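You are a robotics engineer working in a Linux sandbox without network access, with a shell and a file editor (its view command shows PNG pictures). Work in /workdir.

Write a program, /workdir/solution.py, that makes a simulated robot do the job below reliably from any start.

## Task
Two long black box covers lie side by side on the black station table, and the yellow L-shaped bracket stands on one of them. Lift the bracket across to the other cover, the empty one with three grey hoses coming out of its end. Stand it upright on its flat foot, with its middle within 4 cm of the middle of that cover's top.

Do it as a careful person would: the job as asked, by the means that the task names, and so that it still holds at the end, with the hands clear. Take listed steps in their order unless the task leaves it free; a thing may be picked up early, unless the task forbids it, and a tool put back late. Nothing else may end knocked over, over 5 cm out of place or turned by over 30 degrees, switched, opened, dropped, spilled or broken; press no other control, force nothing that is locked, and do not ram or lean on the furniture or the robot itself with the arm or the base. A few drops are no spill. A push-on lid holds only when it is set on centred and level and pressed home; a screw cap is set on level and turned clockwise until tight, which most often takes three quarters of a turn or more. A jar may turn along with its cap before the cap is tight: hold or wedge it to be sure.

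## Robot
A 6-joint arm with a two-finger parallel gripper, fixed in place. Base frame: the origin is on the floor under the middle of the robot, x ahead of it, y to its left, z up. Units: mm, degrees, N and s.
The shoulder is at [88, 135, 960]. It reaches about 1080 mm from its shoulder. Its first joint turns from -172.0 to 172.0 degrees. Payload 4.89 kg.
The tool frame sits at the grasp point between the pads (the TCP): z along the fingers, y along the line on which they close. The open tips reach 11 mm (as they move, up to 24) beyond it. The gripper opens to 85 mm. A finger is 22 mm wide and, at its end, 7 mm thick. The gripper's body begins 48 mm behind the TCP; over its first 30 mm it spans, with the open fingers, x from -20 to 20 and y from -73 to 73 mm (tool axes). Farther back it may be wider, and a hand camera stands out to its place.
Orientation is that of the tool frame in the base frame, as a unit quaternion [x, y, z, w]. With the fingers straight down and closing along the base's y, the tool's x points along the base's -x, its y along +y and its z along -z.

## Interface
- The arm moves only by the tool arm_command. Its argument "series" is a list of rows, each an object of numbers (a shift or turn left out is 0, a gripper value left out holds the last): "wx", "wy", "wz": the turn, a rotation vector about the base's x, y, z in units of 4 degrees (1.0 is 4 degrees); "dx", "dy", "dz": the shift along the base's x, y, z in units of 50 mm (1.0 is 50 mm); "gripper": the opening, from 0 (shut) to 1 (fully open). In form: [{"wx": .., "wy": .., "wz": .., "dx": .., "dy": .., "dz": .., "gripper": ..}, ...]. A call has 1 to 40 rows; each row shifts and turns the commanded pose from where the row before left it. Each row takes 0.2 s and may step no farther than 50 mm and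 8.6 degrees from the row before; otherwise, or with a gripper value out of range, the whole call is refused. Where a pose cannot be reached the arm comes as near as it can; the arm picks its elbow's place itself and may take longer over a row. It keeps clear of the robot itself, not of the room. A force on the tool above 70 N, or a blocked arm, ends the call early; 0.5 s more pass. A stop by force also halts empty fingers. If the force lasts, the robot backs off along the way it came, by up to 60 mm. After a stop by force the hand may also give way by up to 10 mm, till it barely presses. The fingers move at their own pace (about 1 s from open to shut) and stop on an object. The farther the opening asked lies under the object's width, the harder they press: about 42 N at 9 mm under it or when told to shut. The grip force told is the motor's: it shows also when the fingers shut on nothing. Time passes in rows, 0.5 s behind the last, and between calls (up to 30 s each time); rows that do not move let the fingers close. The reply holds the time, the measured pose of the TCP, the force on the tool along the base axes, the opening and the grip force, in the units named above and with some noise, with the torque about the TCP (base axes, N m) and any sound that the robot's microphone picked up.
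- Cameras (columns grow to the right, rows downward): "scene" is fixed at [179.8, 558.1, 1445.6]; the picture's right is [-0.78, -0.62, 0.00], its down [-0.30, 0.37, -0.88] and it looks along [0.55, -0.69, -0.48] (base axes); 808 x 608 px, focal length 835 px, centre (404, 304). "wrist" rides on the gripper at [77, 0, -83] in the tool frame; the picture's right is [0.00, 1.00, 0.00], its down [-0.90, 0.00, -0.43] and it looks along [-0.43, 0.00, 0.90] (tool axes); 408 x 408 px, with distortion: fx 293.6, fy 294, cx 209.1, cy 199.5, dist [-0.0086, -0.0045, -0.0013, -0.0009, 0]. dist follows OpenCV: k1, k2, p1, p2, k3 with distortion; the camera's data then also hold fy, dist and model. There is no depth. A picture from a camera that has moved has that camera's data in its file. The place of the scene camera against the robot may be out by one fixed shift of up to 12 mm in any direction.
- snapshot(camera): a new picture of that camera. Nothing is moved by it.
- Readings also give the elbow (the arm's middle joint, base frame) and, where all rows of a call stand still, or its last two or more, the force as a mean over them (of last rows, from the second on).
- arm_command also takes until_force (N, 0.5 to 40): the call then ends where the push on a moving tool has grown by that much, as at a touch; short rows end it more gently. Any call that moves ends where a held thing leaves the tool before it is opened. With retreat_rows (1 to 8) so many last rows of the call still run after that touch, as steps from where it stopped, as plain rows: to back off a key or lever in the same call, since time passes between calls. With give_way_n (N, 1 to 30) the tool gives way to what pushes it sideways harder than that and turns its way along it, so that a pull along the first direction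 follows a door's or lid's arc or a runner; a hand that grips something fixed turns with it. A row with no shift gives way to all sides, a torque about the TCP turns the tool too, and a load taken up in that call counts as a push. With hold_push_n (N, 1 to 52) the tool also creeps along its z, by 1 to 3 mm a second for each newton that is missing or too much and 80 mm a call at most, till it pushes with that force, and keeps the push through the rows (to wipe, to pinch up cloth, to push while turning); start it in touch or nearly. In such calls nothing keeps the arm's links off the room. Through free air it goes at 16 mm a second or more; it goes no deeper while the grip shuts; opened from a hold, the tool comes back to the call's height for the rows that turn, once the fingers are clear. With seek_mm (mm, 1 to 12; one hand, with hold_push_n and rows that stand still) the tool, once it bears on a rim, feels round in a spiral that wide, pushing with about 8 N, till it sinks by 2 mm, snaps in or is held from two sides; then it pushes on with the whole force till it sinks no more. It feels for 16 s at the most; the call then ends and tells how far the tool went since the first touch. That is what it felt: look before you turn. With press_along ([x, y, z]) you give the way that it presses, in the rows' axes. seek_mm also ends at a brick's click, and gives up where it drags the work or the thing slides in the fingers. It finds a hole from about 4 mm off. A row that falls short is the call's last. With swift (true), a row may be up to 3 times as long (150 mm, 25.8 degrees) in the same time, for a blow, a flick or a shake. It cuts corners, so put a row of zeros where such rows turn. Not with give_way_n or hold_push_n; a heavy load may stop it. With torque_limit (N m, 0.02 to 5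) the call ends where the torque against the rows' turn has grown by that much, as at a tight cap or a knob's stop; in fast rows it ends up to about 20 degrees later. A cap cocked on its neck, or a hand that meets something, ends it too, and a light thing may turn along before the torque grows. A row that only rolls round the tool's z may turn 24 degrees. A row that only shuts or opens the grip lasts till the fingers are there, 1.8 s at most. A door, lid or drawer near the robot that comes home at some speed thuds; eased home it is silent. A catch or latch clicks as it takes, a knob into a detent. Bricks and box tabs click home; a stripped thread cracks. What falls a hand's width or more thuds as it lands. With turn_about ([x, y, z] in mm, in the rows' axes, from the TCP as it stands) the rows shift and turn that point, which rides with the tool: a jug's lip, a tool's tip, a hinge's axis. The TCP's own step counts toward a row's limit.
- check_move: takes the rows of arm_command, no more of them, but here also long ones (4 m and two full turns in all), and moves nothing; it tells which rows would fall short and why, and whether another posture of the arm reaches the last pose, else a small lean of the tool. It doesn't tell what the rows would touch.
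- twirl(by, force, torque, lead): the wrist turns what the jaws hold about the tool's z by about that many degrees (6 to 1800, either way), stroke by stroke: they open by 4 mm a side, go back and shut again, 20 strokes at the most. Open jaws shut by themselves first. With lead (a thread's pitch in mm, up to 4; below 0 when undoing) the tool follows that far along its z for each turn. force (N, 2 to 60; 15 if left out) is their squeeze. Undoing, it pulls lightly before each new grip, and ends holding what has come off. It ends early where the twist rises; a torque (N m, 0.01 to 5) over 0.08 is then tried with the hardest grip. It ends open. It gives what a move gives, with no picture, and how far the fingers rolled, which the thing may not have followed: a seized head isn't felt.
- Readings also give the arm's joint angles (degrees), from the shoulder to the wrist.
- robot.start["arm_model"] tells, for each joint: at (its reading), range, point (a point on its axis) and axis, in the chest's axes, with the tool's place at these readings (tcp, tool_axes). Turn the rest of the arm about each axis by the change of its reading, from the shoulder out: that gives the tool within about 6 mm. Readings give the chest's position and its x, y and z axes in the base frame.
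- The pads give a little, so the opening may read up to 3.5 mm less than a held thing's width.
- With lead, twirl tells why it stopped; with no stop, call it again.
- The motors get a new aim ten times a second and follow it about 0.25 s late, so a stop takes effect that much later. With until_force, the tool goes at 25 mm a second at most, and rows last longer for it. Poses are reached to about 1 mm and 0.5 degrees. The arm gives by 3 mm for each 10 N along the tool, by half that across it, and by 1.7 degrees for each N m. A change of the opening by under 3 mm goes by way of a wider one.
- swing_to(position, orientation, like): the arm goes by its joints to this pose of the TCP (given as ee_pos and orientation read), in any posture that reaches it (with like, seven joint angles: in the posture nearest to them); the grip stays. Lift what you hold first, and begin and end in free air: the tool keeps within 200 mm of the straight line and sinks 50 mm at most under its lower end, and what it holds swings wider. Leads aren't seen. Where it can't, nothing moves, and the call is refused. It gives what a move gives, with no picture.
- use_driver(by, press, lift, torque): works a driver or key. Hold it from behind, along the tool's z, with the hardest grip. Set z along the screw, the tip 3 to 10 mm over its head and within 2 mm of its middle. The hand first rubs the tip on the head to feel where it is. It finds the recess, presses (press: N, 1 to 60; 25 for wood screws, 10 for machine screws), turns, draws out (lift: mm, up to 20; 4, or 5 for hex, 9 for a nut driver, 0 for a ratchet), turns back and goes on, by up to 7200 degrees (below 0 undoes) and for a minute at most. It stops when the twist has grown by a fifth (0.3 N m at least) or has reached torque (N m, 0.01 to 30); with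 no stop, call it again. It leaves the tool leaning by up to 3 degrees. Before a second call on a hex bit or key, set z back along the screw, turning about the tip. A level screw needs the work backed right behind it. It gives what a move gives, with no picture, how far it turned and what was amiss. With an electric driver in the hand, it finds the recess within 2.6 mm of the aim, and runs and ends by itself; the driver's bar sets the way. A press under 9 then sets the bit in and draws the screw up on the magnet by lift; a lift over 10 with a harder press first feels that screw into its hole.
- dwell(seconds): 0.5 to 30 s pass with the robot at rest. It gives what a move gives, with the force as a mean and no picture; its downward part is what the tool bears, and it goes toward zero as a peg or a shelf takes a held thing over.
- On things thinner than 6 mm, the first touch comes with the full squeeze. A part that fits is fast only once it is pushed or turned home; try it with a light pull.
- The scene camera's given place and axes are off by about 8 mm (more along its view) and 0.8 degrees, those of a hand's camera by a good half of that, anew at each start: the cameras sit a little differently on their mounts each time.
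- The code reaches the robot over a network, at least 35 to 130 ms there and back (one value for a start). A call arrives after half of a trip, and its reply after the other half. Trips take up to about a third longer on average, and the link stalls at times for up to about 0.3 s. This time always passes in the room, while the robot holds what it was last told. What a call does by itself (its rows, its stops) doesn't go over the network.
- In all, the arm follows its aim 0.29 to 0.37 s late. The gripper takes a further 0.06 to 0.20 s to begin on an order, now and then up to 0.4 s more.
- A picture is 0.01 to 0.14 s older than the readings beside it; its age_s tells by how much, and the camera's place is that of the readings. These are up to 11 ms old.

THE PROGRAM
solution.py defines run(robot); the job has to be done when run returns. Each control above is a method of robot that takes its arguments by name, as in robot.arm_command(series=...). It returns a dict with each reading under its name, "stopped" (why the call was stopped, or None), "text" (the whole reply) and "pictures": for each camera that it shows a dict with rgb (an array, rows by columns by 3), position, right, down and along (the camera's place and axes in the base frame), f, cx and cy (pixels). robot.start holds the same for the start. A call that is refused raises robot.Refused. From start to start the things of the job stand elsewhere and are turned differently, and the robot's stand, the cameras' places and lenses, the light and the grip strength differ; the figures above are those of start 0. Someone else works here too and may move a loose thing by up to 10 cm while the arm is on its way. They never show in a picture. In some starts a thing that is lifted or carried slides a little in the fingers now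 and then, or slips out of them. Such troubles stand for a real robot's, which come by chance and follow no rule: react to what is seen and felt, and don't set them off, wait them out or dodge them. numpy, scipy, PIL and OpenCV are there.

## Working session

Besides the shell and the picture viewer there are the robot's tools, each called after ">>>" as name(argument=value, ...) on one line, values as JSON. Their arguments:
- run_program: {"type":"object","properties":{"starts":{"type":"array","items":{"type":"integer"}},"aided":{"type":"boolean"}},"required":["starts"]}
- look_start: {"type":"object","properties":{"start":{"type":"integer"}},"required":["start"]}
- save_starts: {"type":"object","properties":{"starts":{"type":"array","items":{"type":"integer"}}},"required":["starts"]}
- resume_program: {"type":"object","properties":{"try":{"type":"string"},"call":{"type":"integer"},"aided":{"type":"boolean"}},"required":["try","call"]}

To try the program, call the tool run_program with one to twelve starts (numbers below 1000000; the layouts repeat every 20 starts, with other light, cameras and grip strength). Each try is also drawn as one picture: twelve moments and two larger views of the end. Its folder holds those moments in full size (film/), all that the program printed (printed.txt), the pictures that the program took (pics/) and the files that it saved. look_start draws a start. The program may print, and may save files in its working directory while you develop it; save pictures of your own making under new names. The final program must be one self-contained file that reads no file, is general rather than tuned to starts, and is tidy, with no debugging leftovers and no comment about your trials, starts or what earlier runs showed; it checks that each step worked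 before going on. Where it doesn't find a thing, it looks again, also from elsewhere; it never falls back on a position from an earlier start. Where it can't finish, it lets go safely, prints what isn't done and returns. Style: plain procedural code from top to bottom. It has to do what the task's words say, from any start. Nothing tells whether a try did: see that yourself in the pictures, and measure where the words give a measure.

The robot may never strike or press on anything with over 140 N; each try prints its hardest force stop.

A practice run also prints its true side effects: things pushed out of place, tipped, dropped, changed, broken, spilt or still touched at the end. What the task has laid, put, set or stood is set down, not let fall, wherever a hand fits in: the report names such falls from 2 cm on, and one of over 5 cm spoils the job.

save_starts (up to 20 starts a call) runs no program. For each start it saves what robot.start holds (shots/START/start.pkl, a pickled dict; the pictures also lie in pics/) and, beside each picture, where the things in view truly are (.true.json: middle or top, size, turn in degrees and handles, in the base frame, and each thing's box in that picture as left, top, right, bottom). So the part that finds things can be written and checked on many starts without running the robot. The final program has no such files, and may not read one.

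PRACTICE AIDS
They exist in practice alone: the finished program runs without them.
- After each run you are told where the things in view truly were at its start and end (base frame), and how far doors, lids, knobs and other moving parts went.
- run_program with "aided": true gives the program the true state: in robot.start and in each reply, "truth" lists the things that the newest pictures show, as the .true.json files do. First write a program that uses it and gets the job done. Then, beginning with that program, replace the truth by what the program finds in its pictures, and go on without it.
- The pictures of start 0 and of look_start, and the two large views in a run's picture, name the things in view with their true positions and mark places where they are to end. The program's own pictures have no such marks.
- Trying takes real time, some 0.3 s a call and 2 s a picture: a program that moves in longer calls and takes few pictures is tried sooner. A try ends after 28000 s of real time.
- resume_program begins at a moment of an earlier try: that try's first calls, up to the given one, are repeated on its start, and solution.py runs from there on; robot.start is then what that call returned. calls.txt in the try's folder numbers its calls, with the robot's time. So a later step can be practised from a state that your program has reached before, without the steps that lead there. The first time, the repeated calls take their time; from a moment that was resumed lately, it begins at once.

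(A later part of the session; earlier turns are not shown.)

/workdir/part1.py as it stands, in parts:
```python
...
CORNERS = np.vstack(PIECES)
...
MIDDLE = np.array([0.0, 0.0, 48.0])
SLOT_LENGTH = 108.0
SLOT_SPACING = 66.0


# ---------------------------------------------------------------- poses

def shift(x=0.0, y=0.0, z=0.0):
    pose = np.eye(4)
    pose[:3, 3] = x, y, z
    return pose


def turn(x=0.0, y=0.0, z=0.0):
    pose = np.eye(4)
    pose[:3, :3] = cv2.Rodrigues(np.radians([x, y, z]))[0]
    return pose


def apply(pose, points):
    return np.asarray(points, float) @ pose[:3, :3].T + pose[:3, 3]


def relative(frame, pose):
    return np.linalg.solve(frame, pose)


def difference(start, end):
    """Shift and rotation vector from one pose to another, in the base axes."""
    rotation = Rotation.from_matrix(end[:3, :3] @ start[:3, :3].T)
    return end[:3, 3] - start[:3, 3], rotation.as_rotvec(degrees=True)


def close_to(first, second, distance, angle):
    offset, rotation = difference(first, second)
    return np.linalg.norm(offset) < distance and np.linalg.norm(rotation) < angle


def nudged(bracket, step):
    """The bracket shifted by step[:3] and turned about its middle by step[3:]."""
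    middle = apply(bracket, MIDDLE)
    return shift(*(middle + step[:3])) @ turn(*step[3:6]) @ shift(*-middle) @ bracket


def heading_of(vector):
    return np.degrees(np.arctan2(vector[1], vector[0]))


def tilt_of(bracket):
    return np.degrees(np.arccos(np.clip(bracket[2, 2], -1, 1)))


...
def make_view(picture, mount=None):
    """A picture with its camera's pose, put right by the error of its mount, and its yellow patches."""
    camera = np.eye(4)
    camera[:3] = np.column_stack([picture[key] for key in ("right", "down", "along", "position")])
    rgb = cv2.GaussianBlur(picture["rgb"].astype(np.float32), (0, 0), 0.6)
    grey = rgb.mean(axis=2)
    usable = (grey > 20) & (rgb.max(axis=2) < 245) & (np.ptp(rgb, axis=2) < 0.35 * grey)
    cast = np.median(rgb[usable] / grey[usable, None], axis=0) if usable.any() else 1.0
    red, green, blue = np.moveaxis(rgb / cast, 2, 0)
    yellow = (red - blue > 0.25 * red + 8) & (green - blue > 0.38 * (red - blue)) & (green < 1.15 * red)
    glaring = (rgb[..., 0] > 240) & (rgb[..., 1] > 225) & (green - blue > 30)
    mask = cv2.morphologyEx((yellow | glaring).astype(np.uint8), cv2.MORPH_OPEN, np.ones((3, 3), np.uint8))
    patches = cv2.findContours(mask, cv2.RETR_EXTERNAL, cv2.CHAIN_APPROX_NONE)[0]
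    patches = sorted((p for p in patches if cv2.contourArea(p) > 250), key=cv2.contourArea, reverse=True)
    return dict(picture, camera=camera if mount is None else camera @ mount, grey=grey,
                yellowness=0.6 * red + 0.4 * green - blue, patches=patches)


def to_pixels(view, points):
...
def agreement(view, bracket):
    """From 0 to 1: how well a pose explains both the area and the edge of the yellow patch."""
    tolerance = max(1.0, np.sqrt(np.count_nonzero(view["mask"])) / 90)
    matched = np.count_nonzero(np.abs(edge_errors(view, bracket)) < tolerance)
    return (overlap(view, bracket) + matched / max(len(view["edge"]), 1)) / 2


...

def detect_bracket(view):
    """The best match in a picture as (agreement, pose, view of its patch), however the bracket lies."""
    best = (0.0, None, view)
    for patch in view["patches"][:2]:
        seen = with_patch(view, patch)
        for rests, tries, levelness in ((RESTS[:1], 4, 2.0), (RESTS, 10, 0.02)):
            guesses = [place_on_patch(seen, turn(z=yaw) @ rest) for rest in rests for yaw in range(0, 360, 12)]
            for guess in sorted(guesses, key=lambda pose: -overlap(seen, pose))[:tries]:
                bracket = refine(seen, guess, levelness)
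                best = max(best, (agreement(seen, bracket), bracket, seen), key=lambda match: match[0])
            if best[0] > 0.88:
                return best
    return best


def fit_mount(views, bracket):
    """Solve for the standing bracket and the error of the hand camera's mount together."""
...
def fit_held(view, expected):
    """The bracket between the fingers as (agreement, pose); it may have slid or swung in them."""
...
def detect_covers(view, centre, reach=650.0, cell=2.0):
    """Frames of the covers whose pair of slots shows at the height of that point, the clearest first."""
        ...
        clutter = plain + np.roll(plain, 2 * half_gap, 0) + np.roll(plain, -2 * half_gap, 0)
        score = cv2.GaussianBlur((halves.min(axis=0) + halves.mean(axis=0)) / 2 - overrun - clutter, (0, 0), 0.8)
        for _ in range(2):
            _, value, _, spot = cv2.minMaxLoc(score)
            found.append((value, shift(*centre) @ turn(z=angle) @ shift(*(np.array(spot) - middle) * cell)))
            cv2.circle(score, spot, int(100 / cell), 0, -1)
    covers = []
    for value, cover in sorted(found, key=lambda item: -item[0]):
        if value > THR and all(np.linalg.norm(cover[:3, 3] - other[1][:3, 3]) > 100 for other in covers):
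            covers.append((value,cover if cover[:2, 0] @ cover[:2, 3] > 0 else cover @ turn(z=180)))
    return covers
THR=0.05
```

```bash
cd /workdir; python3 - <<'E'
s=open('part1.py').read()
s=s.replace("THR=0.05\n","").replace("value > THR","value > 0.25").replace("other[1][:3, 3]","other[:3, 3]").replace("covers.append((value,cover if cover[:2, 0] @ cover[:2, 3] > 0 else cover @ turn(z=180)))","covers.append(cover if cover[:2, 0] @ cover[:2, 3] > 0 else cover @ turn(z=180))")
s=s.replace("& (green - blue > 30)","& (rgb[..., 1] - rgb[..., 2] > 25) & (green - blue > 25)")
s=s.replace("""                best = max(best, (agreement(seen, bracket), bracket, seen), key=lambda match: match[0])
""","""                if in_full_view(seen, bracket):
                    best = max(best, (agreement(seen, bracket), bracket, seen), key=lambda match: match[0])
""")
s=s.replace('''def detect_bracket(view):''','''def in_full_view(view, bracket):
    """Whether the bracket would lie inside the picture and near enough to be made out."""
    pixels = to_pixels(view, apply(bracket, CORNERS))
    inside = np.all((pixels > -10) & (pixels < np.array(view["grey"].shape[::-1]) + 10))
    return inside and np.linalg.norm(bracket[:3, 3] - view["camera"][:3, 3]) < 2.5 * view["f"]


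def detect_bracket(view):''')
s=s.replace("SLOT_SPACING = 66.0\n",'''SLOT_SPACING = 66.0
COVER_EXTENT = (78.0, 240.0)   # no cover reaches farther than this from the middle of its slots
HOVER = 100.0                  # the approach to a grip starts this far back along the fingers
CLEARANCE = 45.0               # between the carried bracket and the covers
TOLERANCE = 25.0               # measured distance from the cover's middle that counts as placed
''')
open('part1.py','w').write(s)
E
cat > part2.py <<'E'


# ---------------------------------------------------------------- moving

def tool_attitude(heading, lean):
    """Fingers down, leaning their tips toward the heading; the camera is on the opposite side."""
    return turn(z=heading) @ turn(y=180 - lean)


def tool_pose(rig):
    return shift(*rig["now"]["ee_pos"]) @ turn(*Rotation.from_quat(rig["now"]["orientation"]).as_rotvec(degrees=True))


def tool_angles(pose):
    """Heading, pitch and roll; the heading is kept near the arm's own so that the wrist never winds up."""
    angles = Rotation.from_matrix((pose @ turn(y=180))[:3, :3]).as_euler("ZYX", degrees=True)
    outward = heading_of(pose[:3, 3])
    angles[0] = outward + (angles[0] - outward + 180) % 360 - 180
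    return angles


def rows_through(poses, step, step_angle):
    rows = []
    for start, end in zip(poses, poses[1:]):
        offset, first, last = end[:3, 3] - start[:3, 3], tool_angles(start), tool_angles(end)
        count = int(max(np.linalg.norm(offset) / step, np.linalg.norm(last - first) / step_angle)) + 1
        attitudes = Rotation.from_euler("ZYX", np.linspace(first, last, count + 1), degrees=True)
        for rotation in (attitudes[1:] * attitudes[:-1].inv()).as_rotvec(degrees=True):
            values = np.r_[offset / count / 50, rotation / 4]
            rows.append(dict(zip(("dx", "dy", "dz", "wx", "wy", "wz"), values.tolist())))
    return rows


def command(rig, rows, **options):
    """Run the rows; false if they were stopped early."""
    for first in range(0, len(rows), 40):
        rig["now"] = rig["robot"].arm_command(series=rows[first:first + 40], **options)
        if rig["now"]["stopped"]:
            return False
    return True


def move(rig, *poses, step=35.0, step_angle=7.5, **options):
    """Go through the poses; true if the tool arrived at the last."""
    rows = rows_through([tool_pose(rig), *poses], step, step_angle) + [{}, {}]
    return command(rig, rows, **options) and close_to(tool_pose(rig), poses[-1], 6, 3)


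def reachable(rig, *poses):
    rows = rows_through([tool_pose(rig), *poses], 400, 45)
    return "fall short" not in rig["robot"].check_move(series=rows)["text"]


def raised(pose, height):
    return shift(z=max(0.0, height - pose[2, 3])) @ pose


def travel(rig, target):
    """Take the empty hand to a pose, crossing above anything that stands on a cover."""
    return move(rig, raised(tool_pose(rig), rig["free_height"]), raised(target, rig["free_height"]), target)


def set_opening(rig, width):
    command(rig, [{"gripper": float(np.clip(width / 85, 0, 1))}, {}, {}])


def load(rig):
    """The weight that hangs on the tool, in N."""
    rig["now"] = rig["robot"].dwell(seconds=0.6)
    return -rig["now"]["mean force"][2]


def holding(rig):
    return 6 < rig["now"]["gripper_width"] < 45 and rig["now"]["grasp_force"] > 8


# ---------------------------------------------------------------- looking

def look(rig, camera="wrist"):
    picture = rig["robot"].snapshot(camera=camera)["pictures"][camera]
    return make_view(picture, rig["mount"] if camera == "wrist" else None)


def look_at(rig, point, swing, lean, distance):
    """A wrist picture of the point, clear of the fingers; swing is the heading away from straight out."""
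    camera = rig["camera_in_tool"]
    in_tool = apply(camera, np.array([0, -0.14, 1]) * distance)
    target = shift(*point) @ tool_attitude(heading_of(point) + swing, lean) @ shift(*-in_tool)
    target = raised(target, rig["free_height"])
    for _ in range(8):
        if reachable(rig, target):
            travel(rig, target)
            break
        target = shift(*(-0.05 * target[:2, 3])) @ target
    return look(rig)


def search_views(rig):
    """Pictures of the whole work area: from where the arm is, then with the arm in other places."""
    yield look(rig, "scene")
    yield look(rig)
    height = rig["now"]["chest position"][2] + 220
    for heading in (0, 40, -40):
        travel(rig, turn(z=heading) @ shift(560, 0, height) @ tool_attitude(0, 5))
        yield look(rig)
        yield look(rig, "scene")


def search_bracket(rig):
    """A first, rough pose of the bracket."""
    for view in search_views(rig):
        score, bracket, _ = detect_bracket(view)
        if score > 0.7:
            return bracket
    return None


def survey_bracket(rig):
    """Look at the bracket from three sides, which gives its pose and the error of the hand camera's mount."""
    bracket, views = None, []
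    for swing, lean in [(-60, 10), (60, -25), (0, 0)] * 3:
        if bracket is None:
            bracket = search_bracket(rig)
        if bracket is None:
            return None
        score, bracket, view = detect_bracket(look_at(rig, apply(bracket, MIDDLE), swing, lean, 310))
        if score < 0.7:
            bracket = None
            continue
        views = views[-2:] + [dict(view, score=score)]
        if len(views) == 3:
            score, fitted, mount = fit_mount(views, bracket)
            if score > min(view["score"] for view in views) - 0.07 and close_to(np.eye(4), mount, 30, 3):
                rig["mount"] = mount
                return fitted
    return None


def find_covers(rig, bracket):
    """The cover under the bracket and the empty one beside it, both measured with the hand camera."""
    foot = bracket[:3, 3]

    def is_under_bracket(cover):
        return np.all(np.abs(relative(cover, bracket)[:2, 3]) < np.add(COVER_EXTENT, 30))

    for view in search_views(rig):
        for rough in detect_covers(view, foot):
            across, along = relative(rough, bracket)[:2, 3]
            if is_under_bracket(rough) or abs(along) > COVER_EXTENT[1] + 30:
                continue
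            for lean, distance in ((15, 340), (25, 400)):
                near = detect_covers(look_at(rig, rough[:3, 3], 0, lean, distance), rough[:3, 3], 200.0, 1.0)
                if near and np.linalg.norm(near[0][:3, 3] - rough[:3, 3]) < 100:
                    goal = near[0]
                    opposite = (goal @ shift(across))[:3, 3]
                    homes = detect_covers(look_at(rig, opposite, 0, -15, 370), opposite, 250.0)
                    return next(filter(is_under_bracket, homes), goal @ shift(across)), goal
    return None


def locate_bracket(rig, near):
    """The bracket's pose from the hand camera: as the arm stands, around that point, or else anywhere."""
    score, bracket, _ = detect_bracket(look(rig))
    if score > 0.85:
        return bracket
    for _ in range(2):
        best = (0.72, None)
        for swing, lean, distance in ((0, -20, 420), (0, 15, 340), (50, -20, 360), (-50, -20, 360)):
            score, bracket, _ = detect_bracket(look_at(rig, near, swing, lean, distance))
            if score > best[0]:
                best, near = (score, bracket), apply(bracket, MIDDLE)
            if score > 0.85:
                break
        if best[1] is not None:
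            return best[1]
        rough = search_bracket(rig)
        if rough is None:
            break
        near = apply(rough, MIDDLE)
    return None


# ---------------------------------------------------------------- planning

def lowest(bracket):
    return apply(bracket, CORNERS)[:, 2].min()


def plate_grip(heading, lean):
    """Tool pose in the bracket's frame: pads on the plate under its notch, as deep as the palm allows."""
    sin, cos = abs(np.sin(np.radians(lean))), np.cos(np.radians(lean))
    edge = min((44 + 16 * sin) / cos, 50 * sin + 44 * cos)
    return shift(0, 31, 52) @ tool_attitude(heading, lean) @ shift(z=46 - edge)


def hand_is_clear(rig, tool):
    """Whether the fingers, the palm, the wrist and the camera stay out of both covers."""
    boxes = [((-12, -45, -48), (12, 45, 20)), ((-20, -70, -78), (20, 70, -30)), ((-45, -45, -240), (45, 45, -78)),
             (rig["camera_in_tool"][:3, 3] - (25, 28, 35), rig["camera_in_tool"][:3, 3] + (30, 28, 12))]
    points = np.vstack([list(itertools.product(*np.linspace(low, high, 6).T)) for low, high in boxes])
    for cover in rig["covers"]:
        local = apply(relative(cover, tool), points)
        if np.any(np.all(np.abs(local[:, :2]) < COVER_EXTENT, axis=1) & (local[:, 2] < 4)):
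            return False
    return True


def over_covers(rig, bracket):
    return shift(z=max(10.0, rig["covers"][0][2, 3] + CLEARANCE - lowest(bracket))) @ bracket


def plan_transfer(rig, bracket):
    """A grip and a place: the goal if one grip serves both ends, else the first cover, to grip anew there."""
    home, goal = rig["covers"]
    if tilt_of(bracket) > 30:
        return None
    headings = (0, 180) if bracket[:2, 0] @ bracket[:2, 3] > 0 else (180, 0)
    for cover, leans in ((goal, (25, 32, 15)), (home, (0, -15, 15, -30))):
        for lean, heading in itertools.product(leans, headings):
            grip, place = plate_grip(heading, lean), cover @ turn(z=-heading)
            approach = [bracket @ grip @ shift(z=-back) for back in (HOVER, HOVER / 2, 0)]
            carry = [over_covers(rig, bracket) @ grip, over_covers(rig, place) @ grip, place @ grip]
            if all(hand_is_clear(rig, pose) for pose in approach) and reachable(rig, *approach, *carry):
                return grip, place
    return None


# ---------------------------------------------------------------- handling

def withdraw(rig):
    """Open the hand and draw it back along its fingers."""
    set_opening(rig, 65)
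    move(rig, tool_pose(rig) @ shift(z=-HOVER - 20), step=20)


def pick(rig, bracket, grip):
    """Close on the bracket, after checking on the way that it is still where it was seen."""
    set_opening(rig, 65)
    if not travel(rig, bracket @ grip @ shift(z=-HOVER)):
        return False
    score, seen = fit_held(look(rig), bracket)
    if score < 0.6 or not close_to(seen, bracket, 10, 5):
        print("The bracket is not where it was seen; looking again.")
        return False
    move(rig, seen @ grip @ shift(z=-0.7 * HOVER), seen @ grip, step=5, until_force=6)
    score, seen = fit_held(look(rig), seen)
    if score > 0.55 and close_to(tool_pose(rig), seen @ grip, 7, 5):
        set_opening(rig, 0)
        if holding(rig):
            return True
    print("The fingers did not get round the plate; looking again.")
    withdraw(rig)
    return False


def measure_grip(rig, grip):
    """The tool's pose in the held bracket's frame, as the hand camera sees it now."""
    score, bracket = fit_held(look(rig), tool_pose(rig) @ np.linalg.inv(grip))
    return relative(bracket, tool_pose(rig)) if score > 0.6 else grip


def lower_until_borne(rig, depth):
    """Lower the held bracket, by that much at most, until what is under it takes its weight."""
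    bottom = shift(z=-depth) @ tool_pose(rig)
    for _ in range(4):
        move(rig, bottom, step=3, until_force=8)
        for _ in range(3):
            if load(rig) < 1:
                return True
            move(rig, shift(z=-1.5) @ tool_pose(rig))
        if tool_pose(rig)[2, 3] < bottom[2, 3]:
            break
    return load(rig) < 1


def set_down(rig, grip, place):
    """Level the held bracket over the place as far as the arm reaches, and stand it there."""
    actual = measure_grip(rig, grip)
    levelling = difference(tool_pose(rig), place @ actual)[1]
    for share in (0.0, 0.5, 1.0):
        bracket = nudged(place, np.r_[0, 0, 0, -share * levelling])
        above = shift(z=lowest(place) + 12 - lowest(bracket)) @ bracket @ actual
        if reachable(rig, above):
            break
    move(rig, above, step=10, step_angle=3)
    return holding(rig) and lower_until_borne(rig, tool_pose(rig)[2, 3] - above[2, 3] + 22)


def transfer(rig, grip, place):
    """Lift the gripped bracket, carry it over and set it down; gives the point where it was last held."""
    origin = tool_pose(rig) @ np.linalg.inv(grip)
    move(rig, over_covers(rig, origin) @ grip, step=12)
    if holding(rig):
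        actual = measure_grip(rig, grip)
        if not close_to(actual, grip, 12, 12):
            print("The bracket slid in the fingers; setting it back to grip anew.")
            place = origin
        else:
            for _ in range(3):
                if move(rig, over_covers(rig, place) @ grip, step=25, step_angle=6) or not holding(rig):
                    break
    if load(rig) < 2 or not holding(rig):
        print("The bracket left the fingers; looking for it.")
    elif not set_down(rig, grip, place) and holding(rig):
        lower_until_borne(rig, 200)
    last = apply(tool_pose(rig) @ np.linalg.inv(grip), MIDDLE)
    withdraw(rig)
    return last


def do_job(rig):
    """Gives None when the bracket stands on the goal, else what is not done."""
    bracket = survey_bracket(rig)
    if bracket is None:
        return "the yellow bracket was not found"
    rig["free_height"] = bracket[2, 3] + 150
    rig["covers"] = find_covers(rig, bracket)
    if rig["covers"] is None:
        return "the empty cover was not found"
    for _ in range(10):
        plan = plan_transfer(rig, bracket)
        if plan is None:
            return "no safe grip reaches the bracket as it lies"
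        grip, place = plan
        near = transfer(rig, grip, place) if pick(rig, bracket, grip) else apply(bracket, MIDDLE)
        bracket = locate_bracket(rig, near)
        if bracket is None:
            return "the bracket is lost from view"
        on_goal = relative(rig["covers"][1], bracket)
        distance = np.linalg.norm(on_goal[:2, 3])
        if distance < TOLERANCE and abs(on_goal[2, 3]) < 12 and tilt_of(bracket) < 6:
            print(f"Done: the bracket stands {distance:.0f} mm from the middle of the other cover.")
            return None
    return "the bracket does not stand on the other cover after ten attempts"


def run(robot):
    rig = {"robot": robot, "now": robot.start, "mount": None, "free_height": robot.start["ee_pos"][2]}
    rig["camera_in_tool"] = relative(tool_pose(rig), make_view(robot.start["pictures"]["wrist"])["camera"])
    try:
        problem = do_job(rig)
    except robot.Refused as refusal:
        problem = f"the robot refused a call ({refusal})"
        if holding(rig):
            lower_until_borne(rig, 250)
            withdraw(rig)
    if problem:
        print(f"Not done: {problem}.")
E
cat > dbg.py <<'E'


# DEBUG
import pickle as _pk, time as _tm
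np.set_printoptions(suppress=True, precision=1, linewidth=200)
def _f(x):
    if isinstance(x, np.ndarray) and x.shape == (4, 4):
        return 'P%s%s' % (x[:3, 3], Rotation.from_matrix(x[:3, :3]).as_euler('ZYX', degrees=True))
    if isinstance(x, dict): return '.'
    if isinstance(x, (tuple, list)): return '(' + ', '.join(map(_f, x)) + ')'
    if isinstance(x, float): return '%.2f' % x
    return str(x)
_T = [0]
def _wrap(n):
    f = globals()[n]
    def g(*a, **k):
        r = f(*a, **k); print('  [%.1f] %s -> %s' % (_T[0], n, _f(r))); return r
    globals()[n] = g
for _n in 'detect_bracket fit_mount fit_held fit_near detect_covers plan_transfer measure_grip load pick set_down'.split():
    if _n in globals(): _wrap(_n)
_run = run
def run(robot):
    import warnings; warnings.simplefilter('ignore')
    log = [('start', {}, robot.start)]
    class P:
        start = robot.start; Refused = robot.Refused
        def __getattr__(s, n):
            def g(**k):
                r = getattr(robot, n)(**k); log.append((n, k, r)); _T[0] = r.get('time', _T[0])
                extra = {a: b for a, b in r.items() if a not in robot.start and not a.startswith(('mean', 'joints', 'taken', 'every', 'stopped'))}
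                if r['stopped'] or extra: print('  [%.1f] #%d %s %s %s w=%s F=%s %s' % (_T[0], len(log) - 1, n, str(r['stopped'])[:90], r.get('ee_pos'), r.get('gripper_width'), r.get('wrist_force'), str(extra)[:120]))
                return r
            return g
    try: _run(P())
    finally: _pk.dump(log, open('log.pkl', 'wb'))
E
cat part1.py part2.py dbg.py > solution.py; python3 -c "
import solution as s
print(s.tool_attitude(0,25), s.plate_grip(0,25))"
```

```text
[[-0.9  0.   0.4  0. ]
 [ 0.   1.   0.   0. ]
 [-0.4  0.  -0.9  0. ]
 [ 0.   0.   0.   1. ]] [[-0.9  0.   0.4 -4.2]
 [ 0.   1.   0.  31. ]
 [-0.4  0.  -0.9 61.1]
 [ 0.   0.   0.   1. ]]
```

>>> run_program(starts=[0,1,2,3,4,5])

```text
start 0: the program ran to its end; ended at 57 s after 38 calls; force stops 0; side effects: none; picture: runs/003_start0/film.png
truly, at the start (base frame, mm): yellow bracket middle [569.0, 107.0, 928.0], turned 102.0 degrees; right black cover top [990.0, -30.0, 880.0], turned 0.0 degrees; top chuck jaw middle [880.0, 151.0, 849.0], slid to 0.0 (shut 0.0, open 12.0)
truly, at the end (base frame, mm): yellow bracket middle [994.0, -30.0, 928.0], turned -180.0 degrees; right black cover top [990.0, -30.0, 880.0], turned 0.0 degrees; top chuck jaw middle [880.0, 151.0, 849.0], slid to 0.0 (shut 0.0, open 12.0); white nylon block middle [1144.0, -317.0, 758.0], turned 2.0 degrees
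truly, parts that move: top chuck jaw slides from 0 (shut) to 12 (open) mm: 0 at the start, 0 to 0 on the way, 0 at the end; left chuck jaw slides from 0 (shut) to 12 (open) mm: 0 at the start, 0 to 0 on the way, 0 at the end; right chuck jaw slides from 0 (shut) to 12 (open) mm: 0 at the start, 0 to 0 on the way, 0 at the end
  [0.0] detect_bracket -> (0.99, P[580.9 106.2 889.1][103.8   0.    0. ], .)
  [3.3] detect_bracket -> (0.97, P[568.3 111.6 874.9][102.1   0.    0. ], .)
  [8.4] detect_bracket -> (0.92, P[565.8 104.1 876.6][102.   -0.1  -0. ], .)
  [12.0] detect_bracket -> (0.97, P[564.9 109.2 875.8][102.6  -0.1   0.1], .)
  [12.0] fit_mount -> (0.92, P[569.  108.3 879.3][102.1  -0.    0. ], P[-0.5  4.5 -1.7][ 0.1 -0.2 -0.1])
  [12.0] detect_covers -> (P[1030.2  -33.7  879.3][2. 0. 0.], P[632.4 -45.6 879.3][2. 0. 0.])
  [17.3] detect_covers -> (P[995.2 -28.7 879.3][0. 0. 0.])
  [21.4] detect_covers -> (P[609.2 -32.7 879.3][0. 0. 0.])
  [21.4] plan_transfer -> (P[ 4.2 31.  61.1][ -0.  25. 180.], P[995.2 -28.7 879.3][-180.    0.    0.])
  [27.1] fit_held -> (0.91, P[569.4 107.7 879.8][102.3   0.2  -0.2])
  [32.4] fit_held -> (0.85, P[569.1 107.9 880.5][102.2  -0.   -0. ])
  [35.1] pick -> True
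  [36.9] fit_held -> (0.88, P[567.8 107.7 922.5][101.9   0.1   0.1])
  [36.9] measure_grip -> P[ 5.2 31.1 62.7][   0.2   25.1 -179.7]
  [44.3] load -> 6.34
  [44.3] fit_held -> (0.89, P[998.6 -25.8 923. ][-180.    -0.3   -0.4])
  [44.3] measure_grip -> P[ 6.9 32.4 62.9][   0.3   25.3 -179.7]
  [48.2] #32 arm_command stopped in row 7: the force on the tool changed by as much as was asked; the commanded pos [987.6, -61.0, 943.2] w=20.8 F=[-1.8, -0.2, -5.5] {}
  [49.4] load -> 5.05
  [51.7] load -> 0.52
  [51.7] set_down -> True
  [57.4] detect_bracket -> (0.98, P[994.8 -28.6 879.9][-179.9   -0.    -0.1], .)
Done: the bracket stands 0 mm from the middle of the other cover.

start 1: the program ran to its end; ended at 62 s after 43 calls; force stops 0; side effects: none; picture: runs/003_start1/film.png
truly, at the start (base frame, mm): yellow bracket middle [498.0, -310.0, 928.0], turned -93.0 degrees; right black cover top [644.0, -686.0, 880.0], turned -45.0 degrees; top chuck jaw middle [694.0, -480.0, 849.0], slid to 0.0 (shut 0.0, open 12.0)
truly, at the end (base frame, mm): yellow bracket middle [644.0, -689.0, 928.0], turned -44.0 degrees; right black cover top [644.0, -686.0, 880.0], turned -45.0 degrees; top chuck jaw middle [694.0, -480.0, 849.0], slid to 0.0 (shut 0.0, open 12.0); right chuck jaw middle [713.0, -499.0, 804.0], slid to 0.0 (shut 0.0, open 12.0); left chuck jaw middle [676.0, -461.0, 804.0], slid to 0.0 (shut 0.0, open 12.0); red reject bin middle [856.0, -356.0, 819.0], turned -45.0 degrees
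truly, parts that move: top chuck jaw slides from 0 (shut) to 12 (open) mm: 0 at the start, 0 to 0 on the way, 0 at the end; left chuck jaw slides from 0 (shut) to 12 (open) mm: 0 at the start, 0 to 0 on the way, 0 at the end; right chuck jaw slides from 0 (shut) to 12 (open) mm: 0 at the start, 0 to 0 on the way, 0 at the end
  [0.0] detect_bracket -> (0.98, P[ 482.2 -299.4  880.3][-92.  -0.   0.], .)
  [4.7] detect_bracket -> (0.92, P[ 493.4 -303.9  884.2][-92.8  -0.   -0.2], .)
  [10.1] detect_bracket -> (0.95, P[ 498.1 -315.4  889.9][-92.7  -0.    0.1], .)
  [13.9] detect_bracket -> (0.97, P[ 490.5 -310.5  886.4][-92.6   0.    0.1], .)
  [13.9] fit_mount -> (0.90, P[ 498.  -309.8  880.5][-92.2  -0.   -0.1], P[4.3 4.1 8.8][-0.4  0.2  0.2])
  [13.9] detect_covers -> (P[ 637.4 -680.7  880.5][-44.   0.   0.], P[ 356.9 -412.7  880.5][-44.   0.   0.])
  [19.1] detect_covers -> (P[ 647.5 -689.1  880.5][-44.   0.   0.])
  [22.6] detect_covers -> (P[ 372.6 -418.   880.5][-44.   0.   0.])
  [22.6] plan_transfer -> (P[-4.2 31.  61.1][180.  25. 180.], P[ 647.5 -689.1  880.5][-44.   0.   0.])
  [28.2] fit_held -> (0.99, P[ 468.1 -315.1  880.7][-94.7   0.1  -0.4])
The bracket is not where it was seen; looking again.
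  [28.2] pick -> False
  [28.2] detect_bracket -> (0.99, P[ 468.2 -315.3  880.6][-94.7   0.   -0.3], .)
  [28.2] plan_transfer -> (P[-4.2 31.  61.1][180.  25. 180.], P[ 647.5 -689.1  880.5][-44.   0.   0.])
  [31.9] fit_held -> (0.98, P[ 468.7 -314.5  880.8][-94.7   0.3  -0.1])
  [37.2] fit_held -> (0.80, P[ 468.7 -315.   880.8][-94.9  -0.4  -0.5])
  [40.1] pick -> True
  [42.0] fit_held -> (0.82, P[ 471.7 -314.7  924.1][-94.6  -0.1  -0.3])
  [42.0] measure_grip -> P[-3.  28.7 62. ][179.6  24.7 179.6]
  [48.0] load -> 6.11
  [48.0] fit_held -> (0.88, P[ 648.8 -687.6  922.9][-44.3   0.4  -0.2])
  [48.0] measure_grip -> P[-4.6 28.6 62.1][179.8  25.2 179.6]
  [52.6] #37 arm_command stopped in row 8: the force on the tool changed by as much as was asked; the commanded pos [664.5, -665.5, 943.4] w=20.0 F=[-0.2, -1.2, -5.8] {}
  [53.8] load -> 5.04
  [56.4] load -> 0.75
  [56.4] set_down -> True
  [61.5] detect_bracket -> (0.98, P[ 646.  -689.8  880.5][-44.    0.2  -0.3], .)
Done: the bracket stands 2 mm from the middle of the other cover.

start 2: the program ran to its end; ended at 57 s after 38 calls; force stops 0; side effects: none; picture: runs/003_start2/film.png
truly, at the start (base frame, mm): yellow bracket middle [630.0, 126.0, 928.0], turned 13.0 degrees; right black cover top [990.0, 20.0, 880.0], turned 0.0 degrees
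truly, at the end (base frame, mm): yellow bracket middle [994.0, 23.0, 928.0], turned 0.0 degrees; right black cover top [990.0, 20.0, 880.0], turned 0.0 degrees; top chuck jaw middle [880.0, 201.0, 849.0], slid to 0.0 (shut 0.0, open 12.0); right chuck jaw middle [907.0, 201.0, 804.0], slid to 0.0 (shut 0.0, open 12.0); left chuck jaw middle [854.0, 201.0, 804.0], slid to 0.0 (shut 0.0, open 12.0); red reject bin middle [907.0, 403.0, 819.0], turned 0.0 degrees; white nylon block middle [909.0, -267.0, 758.0], turned 2.0 degrees
truly, parts that move: top chuck jaw slides from 0 (shut) to 12 (open) mm: 0 at the start, 0 to 0 on the way, 0 at the end; left chuck jaw slides from 0 (shut) to 12 (open) mm: 0 at the start, 0 to 0 on the way, 0 at the end; right chuck jaw slides from 0 (shut) to 12 (open) mm: 0 at the start, 0 to 0 on the way, 0 at the end
  [0.0] detect_bracket -> (0.96, P[620.7 123.3 872.9][13.3 -0.  -0.1], .)
  [4.2] detect_bracket -> (0.97, P[627.9 124.4 874.1][12.9  0.  -0. ], .)
  [9.5] detect_bracket -> (0.97, P[632.9 122.9 877.5][13.2  0.  -0.1], .)
  [13.2] detect_bracket -> (0.97, P[630.6 123.4 874.4][12.8  0.  -0.1], .)
  [13.2] fit_mount -> (0.96, P[630.5 127.3 881.4][13. -0. -0.], P[ 1.6  2.  -6.3][ 0.1  0.4 -0.3])
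  [13.2] detect_covers -> (P[990.5  19.3 881.4][0. 0. 0.], P[610.5  17.3 881.4][0. 0. 0.])
  [18.1] detect_covers -> (P[995.5  21.3 881.4][0. 0. 0.])
  [21.7] detect_covers -> (P[609.5  19.3 881.4][0. 0. 0.])
  [21.7] plan_transfer -> (P[-4.2 31.  61.1][180.  25. 180.], P[995.5  21.3 881.4][0. 0. 0.])
  [26.5] fit_held -> (0.98, P[631.1 127.4 880.5][13.1 -0.1  0.2])
  [31.9] fit_held -> (0.80, P[631.7 127.2 880.5][13.1 -0.3  0. ])
  [34.5] pick -> True
  [36.6] fit_held -> (0.83, P[630.6 128.1 927.7][13.  -0.3  0.1])
  [36.6] measure_grip -> P[-2.6 30.5 59.5][179.5  24.9 179.5]
  [42.6] load -> 6.28
  [42.6] fit_held -> (0.79, P[993.5  21.6 927.5][ 0.5  0.1 -0.4])
  [42.6] measure_grip -> P[-2.7 30.3 59.9][179.7  25.3 179.6]
  [47.5] #32 arm_command stopped in row 8: the force on the tool changed by as much as was asked; the commanded pos [992.4, 53.4, 940.2] w=21.2 F=[-0.7, -0.2, -4.6] {}
  [48.7] load -> 5.52
  [51.2] load -> 0.66
  [51.2] set_down -> True
  [56.5] detect_bracket -> (0.98, P[995.   24.3 880.3][-0.6 -0.   0.1], .)
Done: the bracket stands 3 mm from the middle of the other cover.

start 3: the program ran to its end; ended at 145 s after 106 calls; force stops 0; side effects: none; picture: runs/003_start3/film.png
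truly, at the start (base frame, mm): yellow bracket middle [668.0, 136.0, 928.0], turned 114.0 degrees; right black cover top [1040.0, 20.0, 880.0], turned 0.0 degrees
truly, at the end (base frame, mm): yellow bracket middle [1042.0, 19.0, 928.0], turned 180.0 degrees; right black cover top [1040.0, 20.0, 880.0], turned 0.0 degrees; top chuck jaw middle [930.0, 201.0, 849.0], slid to 0.0 (shut 0.0, open 12.0); right chuck jaw middle [957.0, 201.0, 804.0], slid to 0.0 (shut 0.0, open 12.0); left chuck jaw middle [904.0, 201.0, 804.0], slid to 0.0 (shut 0.0, open 12.0); white nylon block middle [1009.0, -229.0, 758.0], turned 2.0 degrees
truly, parts that move: top chuck jaw slides from 0 (shut) to 12 (open) mm: 0 at the start, 0 to 0 on the way, 0 at the end; left chuck jaw slides from 0 (shut) to 12 (open) mm: 0 at the start, 0 to 0 on the way, 0 at the end; right chuck jaw slides from 0 (shut) to 12 (open) mm: 0 at the start, 0 to 0 on the way, 0 at the end
 0.1], .)
  [55.3] plan_transfer -> (P[-0. 31. 50.][ -0.   0. 180.], P[658.1  15.4 879.9][-180.    0.    0.])
  [61.4] fit_held -> (0.98, P[870.   86.3 749.4][152.7   0.    0. ])
  [67.0] fit_held -> (0.81, P[871.   86.2 749.7][152.5   0.2   0. ])
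  [69.5] pick -> True
  [73.6] fit_held -> (0.98, P[870.1  86.8 923.1][153.2  -0.7   0.1])
  [73.6] measure_grip -> P[-0.3 30.8 49.6][ -0.5   0.9 179.8]
  [77.7] load -> 6.35
  [77.7] fit_held -> (0.98, P[656.7  14.4 923.3][-179.9   -0.8    0.3])
  [77.7] measure_grip -> P[-0.5 31.  49.7][ -0.4   0.9 179.9]
  [82.1] #64 arm_command stopped in row 8: the force on the tool changed by as much as was asked; the commanded pos [658.0, -14.8, 928.9] w=21.6 F=[0.3, -0.2, -6.0] {}
  [83.2] load -> 6.12
  [85.8] load -> 3.77
  [88.2] load -> -2.41
  [88.2] set_down -> True
  [93.2] detect_bracket -> (0.98, P[656.   15.9 879.9][-179.9    0.    -0. ], .)
  [93.2] plan_transfer -> (P[ 4.2 31.  61.1][ -0.  25. 180.], P[1044.1   19.4  879.9][-180.    0.    0.])
  [97.0] fit_held -> (0.98, P[656.4  15.8 880.2][-179.8   -0.5    0.3])
  [102.4] fit_held -> (0.99, P[657.1  16.5 879.8][-179.6    0.4    0.2])
  [104.7] pick -> True
  [106.5] fit_held -> (0.94, P[653.8  14.3 880. ][-178.5   -0.1    0.2])
  [106.5] measure_grip -> P[  1.2  31.2 104.8][ -1.   25.1 180. ]
The bracket slid in the fingers; setting it back to grip anew.
  [107.8] load -> -0.16
The bracket left the fingers; looking for it.
  [112.3] detect_bracket -> (0.97, P[654.2  14.6 879.4][-178.7   -0.     0. ], .)
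  [112.3] plan_transfer -> (P[ 4.2 31.  61.1][ -0.  25. 180.], P[1044.1   19.4  879.9][-180.    0.    0.])
  [115.8] fit_held -> (0.98, P[653.7  14.7 880.2][-178.7   -0.4    0.2])
  [121.4] fit_held -> (0.99, P[654.3  14.9 880.5][-178.6   -0.1    0.3])
  [123.6] pick -> True
  [125.5] fit_held -> (0.98, P[653.8  12.6 925.4][-178.3   -0.2   -0.1])
  [125.5] measure_grip -> P[ 3.4 31.2 61.1][   0.    24.8 -179.7]
  [131.0] load -> 6.20
  [131.0] fit_held -> (0.87, P[1046.3   20.6  925.5][-179.8   -0.    -0.1])
  [131.0] measure_grip -> P[ 3.7 31.3 61.3][  -0.1   25.1 -179.7]
  [135.5] #100 arm_command stopped in row 8: the force on the tool changed by as much as was asked; the commanded pos [1036.7, -12.5, 941.6] w=20.7 F=[-0.4, -0.1, -4.7] {}
  [136.7] load -> 4.89
  [139.1] load -> 0.62
  [139.1] set_down -> True
  [144.4] detect_bracket -> (0.98, P[1041.3   18.9  880.1][180.    0.    0.2], .)
Done: the bracket stands 3 mm from the middle of the other cover.

start 4: the program ran to its end; ended at 59 s after 38 calls; force stops 0; side effects: none; picture: runs/003_start4/film.png
truly, at the start (base frame, mm): yellow bracket middle [581.0, 89.0, 928.0], turned -86.0 degrees; right black cover top [990.0, -30.0, 880.0], turned 0.0 degrees; top chuck jaw middle [880.0, 151.0, 849.0], slid to 0.0 (shut 0.0, open 12.0); left chuck jaw middle [854.0, 151.0, 804.0], slid to 0.0 (shut 0.0, open 12.0)
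truly, at the end (base frame, mm): yellow bracket middle [994.0, -32.0, 928.0], turned 180.0 degrees; right black cover top [990.0, -30.0, 880.0], turned 0.0 degrees; top chuck jaw middle [880.0, 151.0, 849.0], slid to 0.0 (shut 0.0, open 12.0); right chuck jaw middle [907.0, 151.0, 804.0], slid to 0.0 (shut 0.0, open 12.0); left chuck jaw middle [854.0, 151.0, 804.0], slid to 0.0 (shut 0.0, open 12.0); white nylon block middle [921.0, -317.0, 758.0], turned 2.0 degrees
truly, parts that move: top chuck jaw slides from 0 (shut) to 12 (open) mm: 0 at the start, 0 to 0 on the way, 0 at the end; left chuck jaw slides from 0 (shut) to 12 (open) mm: 0 at the start, 0 to 0 on the way, 0 at the end; right chuck jaw slides from 0 (shut) to 12 (open) mm: 0 at the start, 0 to 0 on the way, 0 at the end
  [0.0] detect_bracket -> (0.97, P[571.7  90.4 889. ][-85.    0.   -0.3], .)
  [3.6] detect_bracket -> (0.98, P[587.1  85.3 880.3][-85.2  -0.1  -0. ], .)
  [9.0] detect_bracket -> (0.96, P[581.6  91.5 881.4][-85.9   0.2   0.1], .)
  [12.8] detect_bracket -> (0.97, P[585.9  90.2 879.9][-85.5   0.    0.1], .)
  [12.8] fit_mount -> (0.96, P[582.5  87.2 880.7][-85.8  -0.   -0. ], P[-0.4  0.7 -0.4][ 0.3 -0.4  0.7])
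  [12.8] detect_covers -> (P[988.5 -24.8 880.7][0. 0. 0.], P[600.5 -30.8 880.7][0. 0. 0.])
  [18.3] detect_covers -> (P[996.5 -31.8 880.7][0. 0. 0.])
  [22.1] detect_covers -> (P[610.5 -35.8 880.7][0. 0. 0.])
  [22.1] plan_transfer -> (P[ 4.2 31.  61.1][ -0.  25. 180.], P[996.5 -31.8 880.7][-180.    0.    0.])
  [28.7] fit_held -> (0.97, P[582.2  88.4 880.7][-85.9  -0.5   0.3])
  [34.0] fit_held -> (0.84, P[581.2  89.3 880.9][-85.9  -0.1   0.3])
  [36.8] pick -> True
  [38.7] fit_held -> (0.90, P[582.4  89.2 926.7][-85.9  -0.3   0.5])
  [38.7] measure_grip -> P[ 4.5 31.  60.7][ -0.1  24.5 179.8]
  [44.6] load -> 6.53
  [44.6] fit_held -> (0.83, P[999.8 -31.4 925.3][-179.8    0.6    0.1])
  [44.6] measure_grip -> P[ 7.6 31.6 60.7][ -0.   24.5 180. ]
  [49.2] #32 arm_command stopped in row 7: the force on the tool changed by as much as was asked; the commanded pos [989.6, -62.9, 942.3] w=20.5 F=[-0.7, 0.1, -3.6] {}
  [50.5] load -> 5.61
  [53.0] load -> 0.48
  [53.0] set_down -> True
  [58.7] detect_bracket -> (0.98, P[996.8 -33.  880.7][179.9  -0.    0.3], .)
Done: the bracket stands 1 mm from the middle of the other cover.

start 5: the program ran to its end; ended at 61 s after 43 calls; force stops 0; side effects: none; picture: runs/003_start5/film.png
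truly, at the start (base frame, mm): yellow bracket middle [453.0, -312.0, 928.0], turned -180.0 degrees; right black cover top [644.0, -686.0, 880.0], turned -45.0 degrees
truly, at the end (base frame, mm): yellow bracket middle [645.0, -689.0, 928.0], turned 136.0 degrees; right black cover top [644.0, -686.0, 880.0], turned -45.0 degrees; top chuck jaw middle [694.0, -480.0, 849.0], slid to 0.0 (shut 0.0, open 12.0); right chuck jaw middle [713.0, -499.0, 804.0], slid to 0.0 (shut 0.0, open 12.0); left chuck jaw middle [676.0, -461.0, 804.0], slid to 0.0 (shut 0.0, open 12.0); white nylon block middle [360.0, -926.0, 758.0], turned -43.0 degrees
truly, parts that move: top chuck jaw slides from 0 (shut) to 12 (open) mm: 0 at the start, 0 to 0 on the way, 0 at the end; left chuck jaw slides from 0 (shut) to 12 (open) mm: 0 at the start, 0 to 0 on the way, 0 at the end; right chuck jaw slides from 0 (shut) to 12 (open) mm: 0 at the start, 0 to 0 on the way, 0 at the end
  [0.0] detect_bracket -> (0.97, P[ 437.5 -314.2  875.1][-179.8   -0.     0.4], .)
  [4.7] detect_bracket -> (0.96, P[ 452.5 -322.   867.2][-179.7    0.     0.1], .)
  [10.1] detect_bracket -> (0.97, P[ 451.8 -310.   870.7][-179.5    0.1   -0.1], .)
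  [13.8] detect_bracket -> (0.97, P[ 457.5 -314.   869.3][-179.7   -0.    -0. ], .)
  [13.8] fit_mount -> (0.96, P[ 451.1 -312.3  879.7][-179.2   -0.     0. ], P[  0.7   4.  -11.5][-0.3 -0.4  0.7])
  [13.8] detect_covers -> (P[ 632.5 -695.9  879.7][-46.   0.   0.], P[ 366.8 -431.1  879.7][-44.   0.   0.])
  [19.2] detect_covers -> (P[ 645.1 -690.   879.7][-44.   0.   0.])
  [22.9] detect_covers -> (P[ 370.2 -419.   879.7][-44.   0.   0.])
  [22.9] plan_transfer -> (P[ 4.2 31.  61.1][ -0.  25. 180.], P[ 645.1 -690.   879.7][136.   0.   0.])
  [28.4] fit_held -> (0.97, P[ 424.2 -372.8  881.2][176.7  -0.7   0.4])
The bracket is not where it was seen; looking again.
  [28.4] pick -> False
  [28.4] detect_bracket -> (0.97, P[ 424.6 -372.7  880.6][176.8  -0.4   0.2], .)
  [28.4] plan_transfer -> (P[ 4.2 31.  61.1][ -0.  25. 180.], P[ 645.1 -690.   879.7][136.   0.   0.])
  [32.2] fit_held -> (0.98, P[ 423.9 -372.4  881. ][176.9  -0.6   0.4])
  [37.5] fit_held -> (0.90, P[ 424.8 -371.9  881.3][176.9  -0.5   0.3])
  [39.8] pick -> True
  [41.9] fit_held -> (0.89, P[ 424.7 -373.   925.1][176.9  -0.7   0.8])
  [41.9] measure_grip -> P[ 7.3 31.7 60.9][ -0.   25.  179.9]
  [47.4] load -> 6.45
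  [47.4] fit_held -> (0.74, P[ 646.  -693.9  925.3][136.4  -0.   -0. ])
  [47.4] measure_grip -> P[ 8.  30.8 61.2][ -0.3  25.2 180. ]
  [52.0] #37 arm_command stopped in row 7: the force on the tool changed by as much as was asked; the commanded pos [618.8, -707.0, 942.7] w=20.5 F=[-0.6, 0.7, -3.8] {}
  [53.1] load -> 5.13
  [55.7] load -> 0.43
  [55.7] set_down -> True
  [60.9] detect_bracket -> (0.97, P[ 644.4 -690.3  879.3][136.4  -0.1   0.2], .)
Done: the bracket stands 1 mm from the middle of the other cover.
```

```bash
cd /workdir; head -24 runs/003_start3/printed.txt; cat > show.py <<'E'
import pickle,cv2,numpy as np,sys
L=pickle.load(open(f'runs/{sys.argv[1]}/log.pkl','rb')); a,b=int(sys.argv[2]),int(sys.argv[3]); ims=[]
for i,(n,k,r) in enumerate(L):
    if a<=i<=b:
        if 'ee_pos' in r and len(sys.argv)<5: print(i,n,len(k.get('series',[])),r['time'],r['ee_pos'],r.get('mean force',r['wrist_force']),r['gripper_width'],r['grasp_force'],r['stopped'])
        for c,p in r['pictures'].items():
            im=cv2.resize(p['rgb'][:,:,::-1].copy(),(300,300),interpolation=cv2.INTER_AREA); cv2.putText(im,str(i),(5,25),0,.8,(0,255,0),2); ims.append(im)
while len(ims)%5: ims.append(ims[0]*0)
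cv2.imwrite('z.png',np.vstack([np.hstack(ims[j:j+5]) for j in range(0,len(ims),5)]))
E
python3 show.py 003_start3 20 84 | sed -n '1,10p;30,60p'
```

```text
  [0.0] detect_bracket -> (0.97, P[668.  151.1 883.4][113.4  -0.1   0.3], .)
  [3.5] detect_bracket -> (0.97, P[660.6 140.5 886.6][114.   -0.   -0.2], .)
  [8.7] detect_bracket -> (0.95, P[667.6 132.4 893.9][113.8  -0.1   0. ], .)
  [12.4] detect_bracket -> (0.97, P[659.2 132.9 889.6][114.2  -0.    0.1], .)
  [12.4] fit_mount -> (0.90, P[667.1 135.4 879.9][114.1   0.    0. ], P[ 0.9  2.4 12.7][-0.1  0.  -0.1])
  [12.4] detect_covers -> (P[1047.1   27.4  879.9][0. 0. 0.], P[657.1  31.4 879.9][0. 0. 0.])
  [17.5] detect_covers -> (P[1044.1   19.4  879.9][0. 0. 0.])
  [21.1] detect_covers -> (P[658.1  15.4 879.9][0. 0. 0.])
  [21.1] plan_transfer -> (P[ 4.2 31.  61.1][ -0.  25. 180.], P[1044.1   19.4  879.9][-180.    0.    0.])
  [26.7] fit_held -> (0.99, P[667.1 135.2 880.4][114.1  -0.2   0.2])
  [32.1] fit_held -> (0.89, P[667.8 135.  880.4][114.2   0.1   0.3])
  [34.3] pick -> True
  [36.2] fit_held -> (0.79, P[666.3 133.1 929.1][113.8   5.6   1.5])
  [36.2] measure_grip -> P[-1.1 31.2 57.8][ -0.2  19.2 178.5]
  [40.2] #27 arm_command stopped in row 16: the held thing left the tool; the commanded pose is now the measured on [949.8, 19.4, 985.9] w=0.0 F=[1.7, -1.7, -0.4] {'heard': 'thud'}
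  [41.4] load -> -0.06
The bracket left the fingers; looking for it.
  [46.1] detect_bracket -> (0.00, None, .)
  [46.1] #32 check_move None None w=None F=None {'would fall short': 'row 1, 2 (row 1: joint 3 at its end (1 is at the shoulder); short by 55.0 mm and 11.0 degrees; no 
  [46.1] #33 check_move None None w=None F=None {'would fall short': 'row 1, 2 (row 1: joint 3 at its end (1 is at the shoulder); short by 43.0 mm and 10.0 degrees; no 
  [46.1] #34 check_move None None w=None F=None {'would fall short': 'row 1, 2 (row 1: joint 3 at its end (1 is at the shoulder); short by 32.0 mm and 8.0 degrees; no c
  [46.1] #35 check_move None None w=None F=None {'would fall short': 'row 1, 2 (row 1: joint 3 at its end (1 is at the shoulder); short by 22.0 mm and 6.0 degrees; no c
  [46.1] #36 check_move None None w=None F=None {'would fall short': 'row 1, 2 (row 1: joint 3 at its end (1 is at the shoulder); short by 11.0 mm and 3.0 degrees; no c
  [46.1] #37 check_move None None w=None F=None {'would fall short': 'row 2 (row 2: joint 3 at its end (1 is at the shoulder); short by 110.0 mm and 23.0 degrees; no cl
20 arm_command 15 26.7 [617.8, 164.1, 1032.6] [0.03, 0.44, -0.16] 65.1 0.0 None
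22 arm_command 23 32.1 [636.7, 126.5, 941.9] [-0.07, -0.03, 0.04] 65.1 0.0 None
24 arm_command 3 34.3 [636.6, 126.6, 942.2] [0.51, 0.57, 0.69] 20.5 22.7 None
25 arm_command 6 36.2 [637.3, 125.4, 987.5] [-0.36, -0.02, -5.75] 20.5 22.5 None
27 arm_command 20 40.2 [949.8, 19.4, 985.9] [1.7, -1.7, -0.4] 0.0 16.5 stopped in row 16: the held thing left the tool; the commanded pose is now the measured one
28 dwell 0 41.4 [948.1, 21.7, 984.7] [0.09, -0.14, 0.06] 0.0 16.5 None
29 arm_command 3 43.6 [948.1, 21.7, 984.8] [0.12, -0.13, 0.14] 65.6 0.1 None
30 arm_command 9 46.1 [902.1, 35.0, 1094.7] [-0.21, -0.11, 0.46] 65.6 0.0 None
42 arm_command 8 50.7 [869.6, 45.6, 1200.5] [-0.37, 0.02, 0.27] 65.6 0.0 None
48 arm_command 13 55.3 [820.7, 120.7, 1026.5] [0.04, -0.22, -0.14] 65.6 0.1 None
79 arm_command 3 104.7 [653.5, -16.0, 943.1] [-0.2, 0.38, 0.42] 20.3 22.7 None
80 arm_command 6 106.5 [653.6, -16.4, 984.9] [-0.5, -1.48, 0.19] 20.0 22.3 None
82 dwell 0 107.8 [653.7, -16.2, 984.9] [-0.42, -1.27, 0.16] 20.0 22.7 None
83 arm_command 3 109.9 [653.7, -16.0, 984.8] [0.03, -0.33, 0.27] 65.1 0.0 None
84 arm_command 9 112.3 [604.3, -14.0, 1094.7] [-0.21, -0.23, 0.1] 64.8 0.1 None
```

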